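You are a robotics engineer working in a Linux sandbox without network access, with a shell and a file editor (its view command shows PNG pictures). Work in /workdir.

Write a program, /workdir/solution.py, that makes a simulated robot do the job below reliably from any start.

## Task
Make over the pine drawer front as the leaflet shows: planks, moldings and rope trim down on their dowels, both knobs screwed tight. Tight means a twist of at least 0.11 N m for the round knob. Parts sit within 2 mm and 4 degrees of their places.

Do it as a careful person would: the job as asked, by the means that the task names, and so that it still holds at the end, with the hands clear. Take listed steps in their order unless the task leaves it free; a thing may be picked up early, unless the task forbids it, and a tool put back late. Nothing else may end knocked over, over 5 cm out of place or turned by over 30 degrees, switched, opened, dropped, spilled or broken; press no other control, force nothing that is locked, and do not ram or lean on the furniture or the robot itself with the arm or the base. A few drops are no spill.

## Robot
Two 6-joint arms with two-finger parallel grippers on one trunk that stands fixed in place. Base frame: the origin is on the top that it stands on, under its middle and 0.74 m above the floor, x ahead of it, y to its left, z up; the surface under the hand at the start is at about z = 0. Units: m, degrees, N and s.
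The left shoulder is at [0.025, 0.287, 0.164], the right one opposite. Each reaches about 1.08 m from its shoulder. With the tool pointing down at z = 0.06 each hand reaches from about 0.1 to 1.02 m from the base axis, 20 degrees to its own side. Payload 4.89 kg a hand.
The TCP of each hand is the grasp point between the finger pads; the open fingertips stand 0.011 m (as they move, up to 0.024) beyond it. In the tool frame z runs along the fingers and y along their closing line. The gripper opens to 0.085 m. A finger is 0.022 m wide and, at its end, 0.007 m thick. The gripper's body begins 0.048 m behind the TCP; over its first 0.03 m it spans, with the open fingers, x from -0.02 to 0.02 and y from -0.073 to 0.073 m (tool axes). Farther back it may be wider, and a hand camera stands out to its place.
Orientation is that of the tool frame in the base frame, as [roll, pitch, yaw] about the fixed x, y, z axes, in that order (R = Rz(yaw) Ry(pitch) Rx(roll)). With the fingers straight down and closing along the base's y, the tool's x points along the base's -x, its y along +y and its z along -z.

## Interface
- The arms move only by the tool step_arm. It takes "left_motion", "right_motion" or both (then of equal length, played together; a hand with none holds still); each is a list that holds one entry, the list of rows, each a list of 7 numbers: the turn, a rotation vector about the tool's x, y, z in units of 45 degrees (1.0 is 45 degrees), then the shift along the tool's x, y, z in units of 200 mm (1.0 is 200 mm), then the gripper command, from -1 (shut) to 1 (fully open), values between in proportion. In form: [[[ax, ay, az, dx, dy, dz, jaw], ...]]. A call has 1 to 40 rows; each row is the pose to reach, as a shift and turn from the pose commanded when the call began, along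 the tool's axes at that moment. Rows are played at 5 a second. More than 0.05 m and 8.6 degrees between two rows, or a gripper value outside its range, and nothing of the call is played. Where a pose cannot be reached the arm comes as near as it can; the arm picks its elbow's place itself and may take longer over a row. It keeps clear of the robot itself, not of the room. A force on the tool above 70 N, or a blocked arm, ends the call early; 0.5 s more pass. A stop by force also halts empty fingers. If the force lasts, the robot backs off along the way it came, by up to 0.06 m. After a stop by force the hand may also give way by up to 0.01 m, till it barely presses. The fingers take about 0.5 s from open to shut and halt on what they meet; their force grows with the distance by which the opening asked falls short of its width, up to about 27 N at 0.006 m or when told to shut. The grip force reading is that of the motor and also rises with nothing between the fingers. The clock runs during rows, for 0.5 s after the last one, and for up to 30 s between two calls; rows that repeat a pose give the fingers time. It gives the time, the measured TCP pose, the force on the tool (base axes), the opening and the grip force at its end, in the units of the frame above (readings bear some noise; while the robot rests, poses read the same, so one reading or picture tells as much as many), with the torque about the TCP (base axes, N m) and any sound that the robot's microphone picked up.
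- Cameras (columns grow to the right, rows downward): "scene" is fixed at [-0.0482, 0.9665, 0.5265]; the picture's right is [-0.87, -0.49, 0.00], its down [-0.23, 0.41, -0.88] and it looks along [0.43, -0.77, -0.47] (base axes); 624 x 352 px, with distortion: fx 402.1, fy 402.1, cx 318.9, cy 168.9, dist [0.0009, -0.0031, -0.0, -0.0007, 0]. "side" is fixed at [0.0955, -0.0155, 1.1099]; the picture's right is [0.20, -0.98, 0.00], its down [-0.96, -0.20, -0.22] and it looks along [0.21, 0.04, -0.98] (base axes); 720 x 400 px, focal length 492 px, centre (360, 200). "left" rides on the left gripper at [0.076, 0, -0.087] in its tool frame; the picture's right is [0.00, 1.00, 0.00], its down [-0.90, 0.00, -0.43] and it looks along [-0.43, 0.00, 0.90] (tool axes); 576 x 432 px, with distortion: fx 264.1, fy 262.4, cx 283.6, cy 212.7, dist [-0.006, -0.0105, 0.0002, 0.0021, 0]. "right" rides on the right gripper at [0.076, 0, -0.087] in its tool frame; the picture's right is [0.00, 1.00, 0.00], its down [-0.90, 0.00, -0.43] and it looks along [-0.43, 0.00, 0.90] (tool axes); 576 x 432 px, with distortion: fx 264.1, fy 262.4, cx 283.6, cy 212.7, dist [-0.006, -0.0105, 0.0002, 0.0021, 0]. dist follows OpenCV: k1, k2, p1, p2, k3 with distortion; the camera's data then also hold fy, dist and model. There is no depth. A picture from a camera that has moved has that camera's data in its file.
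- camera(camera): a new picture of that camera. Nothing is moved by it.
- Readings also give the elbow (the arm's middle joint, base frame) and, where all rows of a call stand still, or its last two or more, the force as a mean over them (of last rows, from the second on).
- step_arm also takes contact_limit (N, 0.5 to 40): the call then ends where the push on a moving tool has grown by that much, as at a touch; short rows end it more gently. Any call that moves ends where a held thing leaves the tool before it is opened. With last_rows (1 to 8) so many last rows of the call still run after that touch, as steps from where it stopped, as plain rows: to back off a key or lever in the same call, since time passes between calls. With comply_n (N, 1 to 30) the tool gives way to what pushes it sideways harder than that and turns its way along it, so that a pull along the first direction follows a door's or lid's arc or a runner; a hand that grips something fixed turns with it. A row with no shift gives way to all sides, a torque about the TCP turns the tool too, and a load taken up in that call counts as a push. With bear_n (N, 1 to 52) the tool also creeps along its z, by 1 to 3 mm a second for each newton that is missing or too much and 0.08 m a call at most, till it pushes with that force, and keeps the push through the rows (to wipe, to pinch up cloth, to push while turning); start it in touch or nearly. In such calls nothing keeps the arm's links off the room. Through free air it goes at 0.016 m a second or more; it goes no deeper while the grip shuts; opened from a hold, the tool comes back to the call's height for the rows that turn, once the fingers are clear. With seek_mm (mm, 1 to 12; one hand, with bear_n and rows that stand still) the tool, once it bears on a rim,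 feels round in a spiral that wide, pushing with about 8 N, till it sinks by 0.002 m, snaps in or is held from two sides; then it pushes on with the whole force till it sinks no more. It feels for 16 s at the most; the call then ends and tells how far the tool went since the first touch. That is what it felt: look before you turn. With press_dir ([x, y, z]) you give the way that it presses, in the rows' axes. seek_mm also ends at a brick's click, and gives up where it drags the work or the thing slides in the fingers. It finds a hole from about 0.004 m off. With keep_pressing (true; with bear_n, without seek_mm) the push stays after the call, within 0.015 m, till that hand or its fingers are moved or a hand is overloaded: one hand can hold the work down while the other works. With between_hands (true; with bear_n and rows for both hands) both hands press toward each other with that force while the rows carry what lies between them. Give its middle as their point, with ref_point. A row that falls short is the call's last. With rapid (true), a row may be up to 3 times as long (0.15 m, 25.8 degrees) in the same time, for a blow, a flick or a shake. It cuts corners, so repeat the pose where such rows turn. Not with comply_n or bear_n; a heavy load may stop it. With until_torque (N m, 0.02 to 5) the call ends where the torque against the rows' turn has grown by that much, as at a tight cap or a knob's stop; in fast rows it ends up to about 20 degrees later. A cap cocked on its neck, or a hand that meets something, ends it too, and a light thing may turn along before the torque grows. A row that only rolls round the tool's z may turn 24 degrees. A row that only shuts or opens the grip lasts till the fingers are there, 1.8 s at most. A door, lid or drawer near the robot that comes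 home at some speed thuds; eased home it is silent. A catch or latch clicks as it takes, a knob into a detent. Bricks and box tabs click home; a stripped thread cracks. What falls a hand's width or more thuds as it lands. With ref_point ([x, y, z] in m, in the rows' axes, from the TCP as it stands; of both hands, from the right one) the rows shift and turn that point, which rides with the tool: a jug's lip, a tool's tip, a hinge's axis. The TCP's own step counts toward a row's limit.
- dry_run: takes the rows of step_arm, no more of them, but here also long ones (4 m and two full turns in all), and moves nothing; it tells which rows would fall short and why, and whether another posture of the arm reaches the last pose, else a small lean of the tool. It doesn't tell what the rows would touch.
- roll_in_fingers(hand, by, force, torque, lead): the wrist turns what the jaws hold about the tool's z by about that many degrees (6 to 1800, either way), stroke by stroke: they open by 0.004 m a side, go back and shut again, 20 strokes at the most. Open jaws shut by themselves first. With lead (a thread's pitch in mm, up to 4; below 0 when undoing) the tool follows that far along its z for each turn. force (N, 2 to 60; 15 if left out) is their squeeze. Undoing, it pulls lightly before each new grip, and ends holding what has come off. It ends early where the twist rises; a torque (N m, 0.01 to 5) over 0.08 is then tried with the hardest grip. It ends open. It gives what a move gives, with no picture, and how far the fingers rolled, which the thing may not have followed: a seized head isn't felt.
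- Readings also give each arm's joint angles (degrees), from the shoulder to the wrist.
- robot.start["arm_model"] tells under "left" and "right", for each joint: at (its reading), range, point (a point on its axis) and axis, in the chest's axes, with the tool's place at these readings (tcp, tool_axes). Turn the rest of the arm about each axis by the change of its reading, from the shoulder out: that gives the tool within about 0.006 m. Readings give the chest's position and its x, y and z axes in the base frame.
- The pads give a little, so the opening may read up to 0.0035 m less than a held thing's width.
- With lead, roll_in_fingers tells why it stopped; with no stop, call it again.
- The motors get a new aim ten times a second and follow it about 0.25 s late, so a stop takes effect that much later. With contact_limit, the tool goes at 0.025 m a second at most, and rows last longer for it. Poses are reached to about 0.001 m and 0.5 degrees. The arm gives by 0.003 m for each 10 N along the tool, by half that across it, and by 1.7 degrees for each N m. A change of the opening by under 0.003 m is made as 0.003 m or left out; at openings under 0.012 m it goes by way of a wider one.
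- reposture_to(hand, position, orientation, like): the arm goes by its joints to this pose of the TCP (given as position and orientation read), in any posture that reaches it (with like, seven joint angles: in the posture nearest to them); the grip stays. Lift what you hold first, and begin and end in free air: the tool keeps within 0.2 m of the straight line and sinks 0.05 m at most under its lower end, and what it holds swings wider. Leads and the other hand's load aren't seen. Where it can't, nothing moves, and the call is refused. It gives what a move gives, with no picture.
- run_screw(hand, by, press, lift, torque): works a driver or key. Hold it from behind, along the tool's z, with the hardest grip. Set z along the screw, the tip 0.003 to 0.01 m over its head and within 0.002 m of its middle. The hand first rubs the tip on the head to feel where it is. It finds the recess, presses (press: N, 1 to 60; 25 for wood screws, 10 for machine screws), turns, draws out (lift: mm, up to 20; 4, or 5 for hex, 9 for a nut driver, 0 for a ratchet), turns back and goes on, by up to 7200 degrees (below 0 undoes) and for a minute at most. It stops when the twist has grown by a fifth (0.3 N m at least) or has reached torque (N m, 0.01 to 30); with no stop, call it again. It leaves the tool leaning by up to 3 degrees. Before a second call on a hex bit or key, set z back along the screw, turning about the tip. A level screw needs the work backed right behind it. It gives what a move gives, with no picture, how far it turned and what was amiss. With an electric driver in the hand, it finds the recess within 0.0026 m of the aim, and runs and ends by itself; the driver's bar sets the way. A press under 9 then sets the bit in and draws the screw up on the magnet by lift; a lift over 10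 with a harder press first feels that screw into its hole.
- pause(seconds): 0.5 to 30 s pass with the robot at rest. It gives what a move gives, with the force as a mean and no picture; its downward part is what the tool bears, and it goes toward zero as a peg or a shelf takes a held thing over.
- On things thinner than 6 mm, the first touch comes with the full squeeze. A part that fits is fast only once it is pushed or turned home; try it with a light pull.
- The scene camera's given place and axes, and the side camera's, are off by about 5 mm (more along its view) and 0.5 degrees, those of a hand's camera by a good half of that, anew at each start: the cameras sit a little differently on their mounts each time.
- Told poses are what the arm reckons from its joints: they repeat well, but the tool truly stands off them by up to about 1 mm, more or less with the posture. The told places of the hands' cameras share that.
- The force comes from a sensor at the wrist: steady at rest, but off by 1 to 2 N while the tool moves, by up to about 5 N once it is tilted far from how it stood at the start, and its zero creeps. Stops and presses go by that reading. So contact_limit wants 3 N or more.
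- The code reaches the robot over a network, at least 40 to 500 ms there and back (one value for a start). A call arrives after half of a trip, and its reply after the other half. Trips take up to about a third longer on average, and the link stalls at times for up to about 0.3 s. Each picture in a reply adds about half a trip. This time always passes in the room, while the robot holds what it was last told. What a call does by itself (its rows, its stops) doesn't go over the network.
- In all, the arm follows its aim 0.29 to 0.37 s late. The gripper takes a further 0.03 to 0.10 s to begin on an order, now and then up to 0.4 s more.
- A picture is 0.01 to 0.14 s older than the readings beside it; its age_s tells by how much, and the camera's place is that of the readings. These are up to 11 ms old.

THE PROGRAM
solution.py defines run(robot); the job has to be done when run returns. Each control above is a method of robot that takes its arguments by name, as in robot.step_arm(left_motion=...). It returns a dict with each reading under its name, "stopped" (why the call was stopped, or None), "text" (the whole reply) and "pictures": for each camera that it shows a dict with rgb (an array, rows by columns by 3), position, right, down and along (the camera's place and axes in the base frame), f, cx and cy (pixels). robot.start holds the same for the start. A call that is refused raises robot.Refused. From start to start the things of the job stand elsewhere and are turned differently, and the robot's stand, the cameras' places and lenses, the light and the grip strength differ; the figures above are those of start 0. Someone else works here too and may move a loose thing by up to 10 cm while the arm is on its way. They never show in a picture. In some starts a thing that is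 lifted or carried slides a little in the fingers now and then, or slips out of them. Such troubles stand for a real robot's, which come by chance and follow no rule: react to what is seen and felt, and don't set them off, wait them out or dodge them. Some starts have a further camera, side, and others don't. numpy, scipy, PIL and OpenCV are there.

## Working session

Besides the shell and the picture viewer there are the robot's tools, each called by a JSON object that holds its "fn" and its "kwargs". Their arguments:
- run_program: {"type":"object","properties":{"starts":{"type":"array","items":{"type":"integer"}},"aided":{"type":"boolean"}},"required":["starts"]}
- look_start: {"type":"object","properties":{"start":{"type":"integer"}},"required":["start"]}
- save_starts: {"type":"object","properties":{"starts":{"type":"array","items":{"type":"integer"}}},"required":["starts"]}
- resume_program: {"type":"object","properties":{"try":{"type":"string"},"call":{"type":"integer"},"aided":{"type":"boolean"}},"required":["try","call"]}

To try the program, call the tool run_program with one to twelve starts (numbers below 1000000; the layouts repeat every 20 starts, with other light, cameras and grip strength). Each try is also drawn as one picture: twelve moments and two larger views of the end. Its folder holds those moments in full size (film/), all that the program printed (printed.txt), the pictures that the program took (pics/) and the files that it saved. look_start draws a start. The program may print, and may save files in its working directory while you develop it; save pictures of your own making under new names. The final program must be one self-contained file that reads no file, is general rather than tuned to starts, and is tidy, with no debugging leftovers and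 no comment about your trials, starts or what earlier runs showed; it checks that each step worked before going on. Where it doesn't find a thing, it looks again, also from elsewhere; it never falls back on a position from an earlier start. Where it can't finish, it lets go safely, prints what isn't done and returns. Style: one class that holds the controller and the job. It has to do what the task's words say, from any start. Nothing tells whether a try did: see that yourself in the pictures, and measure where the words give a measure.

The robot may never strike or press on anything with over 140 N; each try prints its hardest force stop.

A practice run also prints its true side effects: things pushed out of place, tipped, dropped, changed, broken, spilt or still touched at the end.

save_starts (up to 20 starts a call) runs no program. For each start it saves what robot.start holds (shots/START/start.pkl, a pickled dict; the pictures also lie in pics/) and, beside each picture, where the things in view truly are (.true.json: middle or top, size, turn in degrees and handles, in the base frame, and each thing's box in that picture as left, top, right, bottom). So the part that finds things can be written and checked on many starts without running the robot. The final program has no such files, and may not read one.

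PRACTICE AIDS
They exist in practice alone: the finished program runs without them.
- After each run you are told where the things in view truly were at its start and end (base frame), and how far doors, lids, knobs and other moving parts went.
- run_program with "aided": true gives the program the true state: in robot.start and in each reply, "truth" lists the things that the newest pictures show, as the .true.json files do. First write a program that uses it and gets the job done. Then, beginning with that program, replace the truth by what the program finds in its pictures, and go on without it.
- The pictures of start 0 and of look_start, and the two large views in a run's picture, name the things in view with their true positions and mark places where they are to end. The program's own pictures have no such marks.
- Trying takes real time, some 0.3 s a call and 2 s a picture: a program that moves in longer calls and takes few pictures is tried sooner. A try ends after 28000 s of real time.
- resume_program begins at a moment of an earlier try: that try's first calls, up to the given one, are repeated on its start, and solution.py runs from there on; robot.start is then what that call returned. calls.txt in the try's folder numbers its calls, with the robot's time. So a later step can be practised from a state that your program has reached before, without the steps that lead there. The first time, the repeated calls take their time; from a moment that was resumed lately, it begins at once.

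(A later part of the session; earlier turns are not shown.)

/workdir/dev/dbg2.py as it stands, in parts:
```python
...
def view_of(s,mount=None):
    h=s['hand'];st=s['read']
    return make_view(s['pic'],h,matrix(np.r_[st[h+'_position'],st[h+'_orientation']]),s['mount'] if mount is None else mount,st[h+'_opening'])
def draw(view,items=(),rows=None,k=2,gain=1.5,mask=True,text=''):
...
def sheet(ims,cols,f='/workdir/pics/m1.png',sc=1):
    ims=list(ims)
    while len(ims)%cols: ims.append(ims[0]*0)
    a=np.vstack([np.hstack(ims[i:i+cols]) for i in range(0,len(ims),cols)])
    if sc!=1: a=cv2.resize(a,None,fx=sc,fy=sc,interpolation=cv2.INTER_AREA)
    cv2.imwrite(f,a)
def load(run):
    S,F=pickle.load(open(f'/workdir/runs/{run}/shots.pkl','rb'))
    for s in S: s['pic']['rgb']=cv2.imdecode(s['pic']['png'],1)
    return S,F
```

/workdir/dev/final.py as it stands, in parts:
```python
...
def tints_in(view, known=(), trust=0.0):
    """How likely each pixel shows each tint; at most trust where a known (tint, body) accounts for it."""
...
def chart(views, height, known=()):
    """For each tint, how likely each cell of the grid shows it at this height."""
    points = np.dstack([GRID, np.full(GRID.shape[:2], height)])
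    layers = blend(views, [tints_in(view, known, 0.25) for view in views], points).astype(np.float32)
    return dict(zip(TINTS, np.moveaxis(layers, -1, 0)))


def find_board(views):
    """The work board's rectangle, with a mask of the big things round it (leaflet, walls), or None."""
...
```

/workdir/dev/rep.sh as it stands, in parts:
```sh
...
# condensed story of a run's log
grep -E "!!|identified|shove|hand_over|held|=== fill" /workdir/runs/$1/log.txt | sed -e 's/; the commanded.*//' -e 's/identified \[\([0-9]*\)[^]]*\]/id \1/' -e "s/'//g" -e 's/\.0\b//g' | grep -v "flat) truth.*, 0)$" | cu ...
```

```bash
cd /workdir; grep -n -E "mount|!!" runs/035_start87/log.txt | head -8 | cut -c1-200; sed -n 1,32p runs/035_start87/log.txt | cut -c1-150 | grep fit; awk '/=== fill drilled/{f=1} f' runs/035_start87/log.txt | grep -E "!!|identified|shove|hand_over|held|=== fill|search|stock (dark|drilled)|touch|text" | sed -e 's/; the commanded.*//' -e 's/identified \[\([0-9]*\)[^]]*\]/id \1/' -e "s/'//g" -e 's/\.0\b//g' -e 's/ off \[.*//' | cut -c1-170 | head -60
```

```text
15:[64]   mount [-1.5, 2.9, 6.5, 0.1, -0.1, -0.4] [272.6, 76.5, 9.0, 0.0, 0.0, 270.1] 0.0
16:[64]   !! calibrate the pictures of the drawer front do not agree
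31:[131]   mount [-2.3, 1.9, 1.5, -0.1, -0.2, -0.0] [271.9, 76.2, 9.0, 0.0, 0.0, 270.0] 0.993485342019544
42:[163]   mount [-1.3, 3.1, 6.4, 0.2, -0.2, -0.3] [272.5, 76.4, 9.0, 0.0, 0.0, 270.0] 0.9962121212121212
108:[355]   !! set_bar test drop: the held thing left the tool
136:[437]   !! pick the drilled plank is not gripped well
190:[642]   !! find no drilled plank is found
221:[768]   !! find no drilled plank is found
[42]   fit [8] chg [-1.4, -2.3, 5.5, -0.3, -0.2, -0.0] doubt [0.2, 0.1, 0.3] share 1.00 ends 1.00 pins 0 bias -0.05
[42]   fit [8] chg [1.4, 2.3, 5.3, 0.2, 0.2, -0.0] doubt [0.1, 0.1, 0.1] share 1.00 ends 1.00 pins 13 bias -0.14
[44]   fit [9] chg [-1.7, -0.2, 4.4, -0.3, -0.3, -0.0] doubt [0.2, 0.2, 0.8] share 1.00 ends 0.00 pins 0 bias -0.14
[44]   fit [9] chg [1.6, 0.2, 4.5, 0.1, 0.3, -0.0] doubt [0.1, 0.0, 0.1] share 1.00 ends 0.00 pins 7 bias -0.17
[50]   fit [10] chg [-0.0, -2.9, 4.4, -0.0, -0.1, -0.1] doubt [10.0, 0.3, 1.0] share 1.00 ends 0.00 pins 0 bias -0.13
[50]   fit [10] chg [0.0, 2.9, 4.4, 0.0, 0.1, -0.1] doubt [10.0, 0.3, 1.0] share 1.00 ends 0.00 pins 0 bias -0.13
[59]   fit [11] chg [1.4, -6.0, 4.3, -0.4, 0.2, -0.1] doubt [0.2, 0.2, 1.0] share 1.00 ends 0.00 pins 0 bias -0.14
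[59]   fit [11] chg [-1.4, 6.1, 4.2, 0.2, -0.1, -0.0] doubt [0.0, 0.1, 0.2] share 1.00 ends 0.00 pins 8 bias -0.18
[64]   fit [12] chg [-1.6, 0.9, 3.4, -0.1, -0.3, 0.0] doubt [0.2, 0.2, 0.8] share 1.00 ends 0.00 pins 0 bias -0.06
[64]   fit [12] chg [1.5, -0.9, 3.3, 0.2, 0.3, 0.0] doubt [0.1, 0.1, 0.2] share 1.00 ends 0.00 pins 6 bias -0.11
[109]   fit [23] chg [-0.4, -1.6, 1.8, 0.1, -0.1, 0.2] doubt [0.3, 0.1, 0.3] share 1.00 ends 1.00 pins 0 bias 0.11
[109]   fit [23] chg [0.5, 1.6, 1.6, -0.1, 0.2, 0.2] doubt [0.1, 0.1, 0.1] share 1.00 ends 1.00 pins 12 bias 0.02
[112]   fit [24] chg [-0.9, -1.1, 0.5, -0.1, -0.2, 0.2] doubt [0.2, 0.2, 0.8] share 1.00 ends 0.00 pins 0 bias -0.06
[112]   fit [24] chg [0.8, 1.2, 0.7, -0.1, 0.2, 0.2] doubt [0.1, 0.0, 0.2] share 1.00 ends 0.00 pins 7 bias -0.07
[117]   fit [25] chg [-6.3, -0.8, 0.4, 0.3, 0.0, 0.2] doubt [0.1, 0.2, 1.0] share 1.00 ends 0.00 pins 0 bias 0.00
[117]   fit [25] chg [6.4, 0.8, 0.2, -0.2, -0.1, 0.2] doubt [0.0, 0.1, 0.2] share 1.00 ends 0.00 pins 9 bias 0.02
[126]   fit [26] chg [-1.1, -6.9, 0.3, -0.3, -0.1, 0.2] doubt [0.2, 0.2, 1.0] share 1.00 ends 0.00 pins 0 bias 0.01
[126]   fit [26] chg [1.1, 7.1, 0.1, 0.1, 0.1, 0.2] doubt [0.0, 0.1, 0.2] share 1.00 ends 0.00 pins 8 bias -0.04
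[131]   fit [27] chg [-1.2, -1.3, 0.0, 0.1, -0.2, 0.3] doubt [0.2, 0.2, 0.8] share 1.00 ends 0.00 pins 0 bias 0.04
[131]   fit [27] chg [1.1, 1.3, -0.2, -0.1, 0.2, 0.3] doubt [0.1, 0.0, 0.2] share 1.00 ends 0.00 pins 7 bias -0.06
[141]   fit [28] chg [-2.5, -1.6, 5.5, 0.3, 0.1, -0.3] doubt [0.1, 0.1, 0.1] share 1.00 ends 1.00 pins 11 bias -0.19
[319] === fill drilled plank call 158 shot 54
[337]   id 54 (drilled plank, [325.4, 371.6, 15, 0, 0, 0.1], flat) truth (drilled plank, [0.325, 0.371, 0.015], 0, 0)
[343]   touch above end 0.1 free [325.6, 371.6, 35.6, -0, 0, 0]
[346]   held [0.1, 0, -27.7, -0, -0, 0] 0.0341
[355]   !! set_bar test drop: the held thing left the tool
[362] === fill drilled plank call 182 shot 62
[391]   stock drilled plank [342, 152, 42, 0, 0, 93.2] 0.61
[391]   stock dark plank [372, 158, 9, 0, 0, 108.5] 0.23
[420]   search 22388 [339.5, 153.2, 46.2, -135.5, -0.8, 91.8]
[420]   id 70 (drilled plank, [338.9, 152.2, 48.9, -39.6, 1.1, -88], ASKEW) truth (drilled plank, [0.337, 0.152, 0.044], -88, 21)
[431]   touch above end 0.2 free [338.8, 151.9, 62.7, 0, -1.2, 92]
[434]   held [0.2, -6, -15.3, 90, 0, -180] 0
[437]   !! pick the drilled plank is not gripped well
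[442] === fill drilled plank call 218 shot 76
[475]   stock drilled plank [368, 156, 9, 0, 0, 89.8] 0.63
[475]   stock dark plank [338, 160, 27, 0, 0, 74.6] 0.29
[509]   id 86 (drilled plank, [366.1, 154.2, 15, 0, 0, 90.6], flat) truth (drilled plank, [0.367, 0.154, 0.025], -90, 41)
[515]   touch above end 12.7 stopped [366.1, 154.2, 49.2, 0, 0.1, 90.4]
[522]   touch above end 0.2 free [364.4, 278.6, 35.7, 0.1, -0.1, 90.9]
[532]   held [-124.1, 6, -21.7, 90, 0, 0] 0.0121
[546]   touch above end 0.1 free [488.2, 290.1, 37.9, -0.1, -0.3, 0]
[556] === fill drilled plank call 274 shot 94
[585]   stock dark plank [368, 292, 9, 0, 0, 0] 0.23
[585]   stock dark plank [314, 70, 42, 0, 0, 91.5] 0.20
[614]   search 0 [365.3, 290, 26.7, 88.6, -0, 0.1]
[614]   id 102 None truth (drilled plank, [0.364, 0.29, 0.026], 180, 90)
[634]   text 311 right hand out of reach, approached as far as the arm can: row 7 (row 7: the arm would meet the other arm; short by 0.022 m and 0 degrees)
[642]   search -0 [318.6, 77.5, 26.2, -73.7, -0, 90.1]
[642]   id 108 None truth (dark plank, [0.315, 0.076, 0.033], -90, 0)
[642]   !! find no drilled plank is found
[656] === fill drilled plank call 318 shot 114
[688]   stock dark plank [366, 292, 9, 0, 0, 0] 0.25
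[688]   stock dark plank [318, 74, 27, 0, 0, 88.1] 0.21
[688]   stock dark plank [242, 78, 27, 0, 0, 86.4] 0.20
[718]   search 0 [365.8, 289.9, 26.1, 87.8, -0.1, 0]
[718]   id 124 None truth (drilled plank, [0.364, 0.29, 0.026], 180, 90)
[746]   search -0 [319.2, 77.6, 26.2, 108, 0, 90.4]
[746]   id 130 None truth (dark plank, [0.315, 0.076, 0.033], -90, 0)
[761]   text 371 right hand out of reach, approached as far as the arm can: row 5 (row 5: the arm would meet the other arm; short by 0.01 m and 0 degrees)
[763]   text 373 right hand out of reach, approached as far as the arm can: row 1 (row 1: the arm would meet the other arm; short by 0.024 m and 0 degrees)
[768]   search -0 [249.1, 78.1, 26.3, 106.9, -0.1, 90]
[768]   id 136 None truth (dark plank, [0.245, 0.076, 0.033], -90, 0)
[768]   !! find no drilled plank is found
[781] === fill drilled plank call 378 shot 142
[810]   stock dark plank [368, 292, 9, 0, 0, 0] 0.24
[810]   stock dark plank [244, 84, 42, 0, 0, 89.8] 0.21
[810]   stock dark plank [314, 72, 42, 0, 0, 91.5] 0.20
[838]   search 0 [365.5, 290.2, 26.2, -91.6, 0.2, -0.1]
[838]   id 150 None truth (drilled plank, [0.364, 0.29, 0.026], 180, 90)
[859]   text 415 right hand out of reach, approached as far as the arm can: row 5 (row 5: the arm would meet the other arm; short by 0.01 m and 0 degrees)
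[861]   text 417 right hand out of reach, approached as far as the arm can: row 1 (row 1: the arm would meet the other arm; short by 0.026 m and 0 degrees)
[866]   search -0 [246.7, 15.5, 31.2, 96.2, 0.4, 89.5]
[866]   id 156 None truth (dark plank, [0.245, 0.076, 0.033], -90, 0)
[881]   text 427 right hand out of reach, approached as far as the arm can: row 7 (row 7: the arm would meet the other arm; short by 0.022 m and 0 degrees)
[888]   search -0 [318.8, 77.8, 26.3, -72.4, 0, 90.5]
[888]   id 162 None truth (dark plank, [0.315, 0.076, 0.033], -90, 0)
[888]   !! find no drilled plank is found
[903] === fill drilled plank call 434 shot 168
[936]   stock dark plank [366, 292, 9, 0, 0, 0] 0.25
[936]   stock dark plank [318, 76, 27, 0, 0, 88.1] 0.21
```

```bash
cd /workdir/dev; cat > t36.py <<'EOF'
from dbg2 import *
import sys
ims=[]
for a in sys.argv[3:]:
    run,idx=a.split(':'); S,F=load(run)
    for i in idx.split(','):
        ims.append(draw(view_of(S[int(i)]),k=1,mask=False,gain=1.4,text=f'{run} {i}'))
sheet(ims,int(sys.argv[1]),sc=float(sys.argv[2]))
EOF
python3 t36.py 3 1 035_start87:102,103,104,70,71,72 035_start62:47,48,49,107,108,109; sed -n 1,30p ../runs/035_start62/log.txt >/dev/null; grep -n -E "test drop" -A14 ../runs/035_start62/log.txt | cut -c1-150 | head -18
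```

```text
54:[144]   !! set_bar test drop: the held thing left the tool
55-[144] > recover call 70
56-[144] > let_go call 70
57-[151] === fill dark plank call 73 shot 27
58-[151] > survey call 73
59-[181]   fit [27, 28, 29, 30, 31, 32, 33, 34, 35, 36] chg [1.1, -1.0, 0.0, 0.0, 0.0, -1.2] doubt [0.0, 0.0, 0.0] share 1.00 ends 1.00 pins 78 bias -
60-[181]   stock dark plank [374.0, 304.0, 9.0, 0.0, 0.0, 0.0] 0.90
61-[181]   stock drilled plank [376.0, 370.0, 9.0, 0.0, 0.0, 0.0] 0.86
62-[181]   stock dark plank [406.0, 172.0, 9.0, 0.0, 0.0, 89.8] 0.69
63-[181]   stock drilled plank [374.0, 338.0, 9.0, 0.0, 0.0, 18.6] 0.39
64-[181]   stock long molding [506.0, 78.0, 9.0, 0.0, 0.0, 89.2] 0.81
65-[181]   stock long molding [454.0, 100.0, 9.0, 0.0, 0.0, 93.8] 0.81
66-[181]   stock rope trim [386.0, -268.0, 9.0, 0.0, 0.0, 0.0] 0.73
67-[181]   stock long molding [340.0, -200.0, 9.0, 0.0, 0.0, 178.5] 0.45
68-[181]   stock short molding [316.0, -198.0, 9.0, 0.0, 0.0, 0.0] 0.84
```

View /workdir/pics/m1.png

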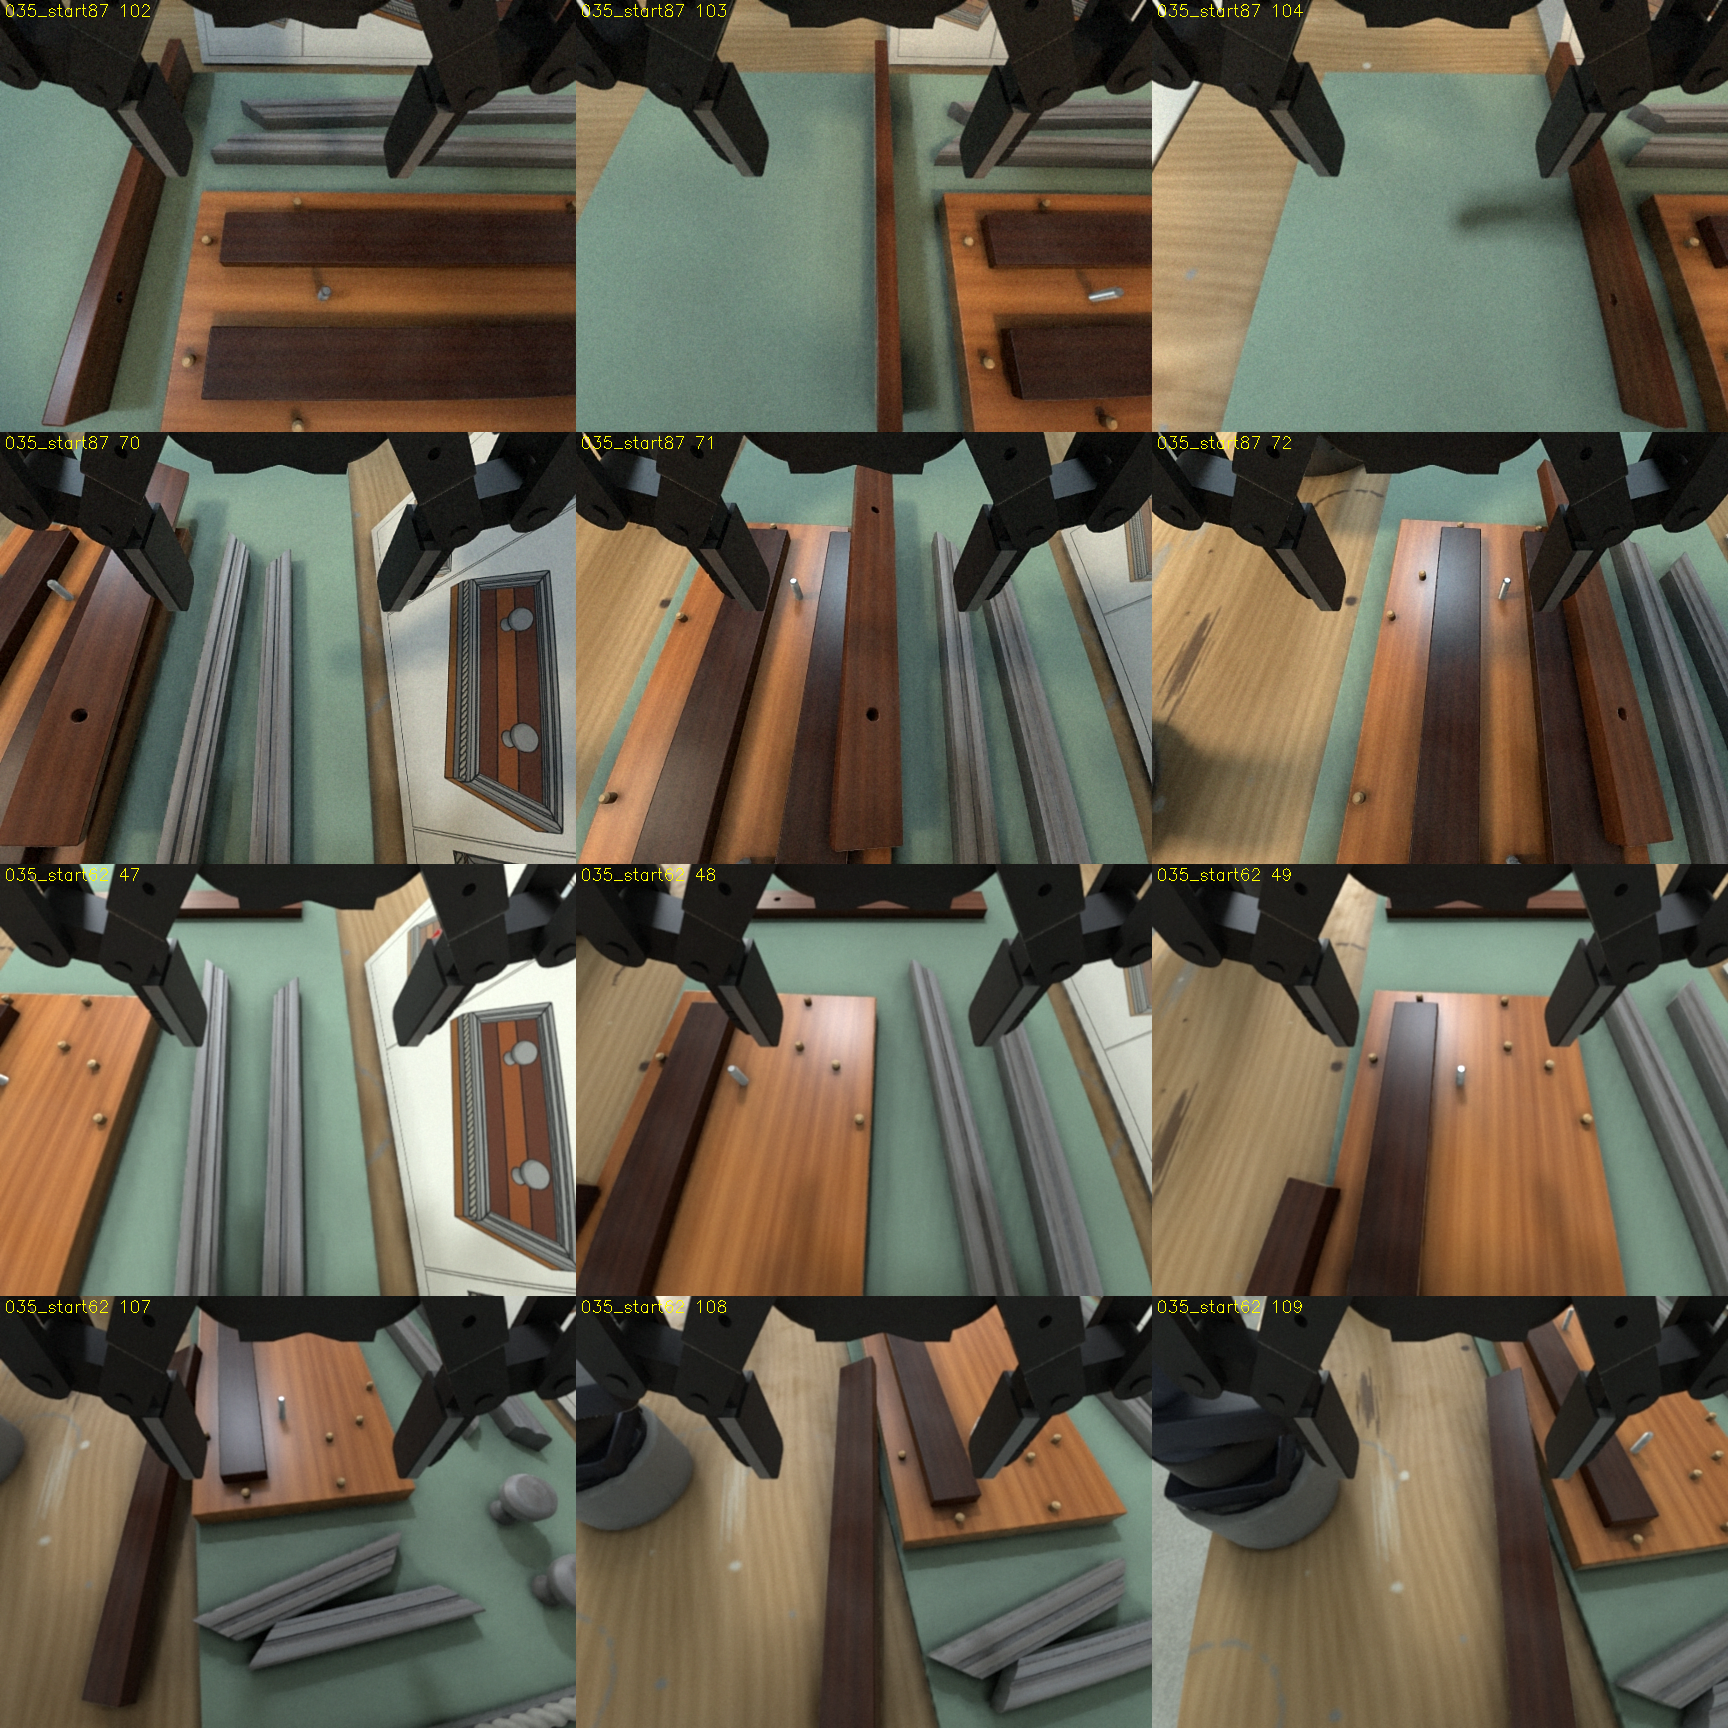

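```bash
cd /workdir/dev; cat > t37.py <<'EOF'
from dbg2 import *
import sys
S,F=load('035_start62')
last=None
for i,s in enumerate(S[:70]):
    T=[(t['name'][:5],t['centre'],t['yaw'],t['tilt']) for t in s['truth'] or () if 'dark' in t['name']]
    if T and T!=last: print(i,s['call'],s['read']['time'],s['hand'],T); last=T
for i in range(305,311): print(i,S[i]['call'],S[i]['hand'],S[i]['read'][S[i]['hand']+'_position'],S[i]['read'][S[i]['hand']+'_orientation'])
ims=[]
for a,b in ((65,73),(97,107)):
    V=[view_of(s) for s in S[a:b]]; B=find_board(V); T=chart(V,0.02)
    im=np.dstack([T['grey'],T['board']*0.5+T['grey'],T['plank']])*255; im[B.foreign]=im[B.foreign]*0.5+[100,0,0]
    ims.append(np.uint8(np.clip(im,0,255))[::-1,::-1])
S,F=load('035_start87')
for i in (102,104):
    v=view_of(S[i]); o=tints_in(v); ims.append(cv2.resize(np.uint8(np.dstack([o[...,4],o[...,2],o[...,3]])*255)[::-1,::-1],ims[0].shape[1::-1]))
sheet(ims,2,sc=1.3)
EOF
python3 t37.py; grep -n -B8 -A6 "arm was blocked" ../runs/035_start70/log.txt | cut -c1-180; sed -n 786,790p ../runs/035_start62/calls.txt
```

```text
0 4 8.7 right [('dark ', [0.375, 0.304, 0.015], 0.0, 0), ('dark ', [0.375, 0.438, 0.015], 0.0, 0)]
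26 69 140.1 left [('dark ', [0.375, 0.304, 0.015], 0.0, 0), ('dark ', [0.375, 0.438, 0.068], 0.0, 0)]
27 75 153.8 left [('dark ', [0.375, 0.304, 0.015], 0.0, 0), ('dark ', [0.405, 0.146, 0.03], -91.0, 36)]
44 119 229.9 left [('dark ', [0.375, 0.304, 0.068], 0.0, 0), ('dark ', [0.413, 0.142, 0.047], -86.0, 13)]
45 121 235.0 left [('dark ', [0.308, 0.125, 0.067], -92.0, 1), ('dark ', [0.273, -0.018, 0.067], -104.0, 47)]
46 136 263.3 left [('dark ', [0.264, 0.057, 0.033], -93.0, 0), ('dark ', [0.187, -0.072, 0.021], -101.0, 23)]
305 779 left [0.5466, 0.2049, 0.1107] [179.9, 0.0, -160.9]
306 781 left [0.5063, 0.3197, 0.1099] [-179.7, 0.0, -161.5]
307 783 left [0.4751, 0.4128, 0.1097] [-179.7, 0.0, -161.5]
308 785 left [0.6982, 0.4885, 0.2956] [179.7, -0.2, -161.0]
309 787 left [0.7369, 0.3737, 0.356] [-179.9, 0.1, -161.5]
310 791 left [0.4609, 0.3889, 0.25] [-180.0, 0.0, 180.0]
397-[1412]   identified [210, 211, 212, 213, 214, 215] ('short molding', [317.7, -95.8, 41.7, 86.9, 16.5, -56.5], 'ASKEW') truth ('short molding', [0.316, -0.097, 0.042], -56.0, 99
398-[1412] > pick short molding  call 715
399-[1422]   touch above end 3.8 stopped [320.2, -100.2, 58.5, -0.0, 16.6, -56.7] off [0.3, -1.2] [0.9, -0.9, 0.6] 0.034
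400-[1429] > check_unmoved short molding call 722
401-[1431]   held [-0.6, 8.5, -17.4, 90.0, 0.0, -0.0] 0.0172
402-[1434] > hand_over call 725
403-[1446] > take_over   call 728
404-[1456]   held [51.1, 0.0, -29.3, -0.0, -0.0, -180.0] 0.0216
405:[1462]   !! hand_over stopped in row 9 (right hand): the arm was blocked; the commanded pose is now the measured one
406-[1462] > recover call 734
407-[1462] > lay_aside call 734
408-[1472]   touch above end 9.6 stopped [392.3, 159.2, 37.9, -0.2, -0.2, -89.8] off [0.3, 0.1] [-0.9, 1.2, 2.2] 0.0216
409-[1472] > let_go call 737
410-[1486] === fill short molding call 742 shot 216
411-[1486] > survey call 742
786 1500.2 s step_arm
787 1500.3 s camera
788 1502.0 s step_arm
789 1504.8 s step_arm
790 1507.9 s step_arm
```

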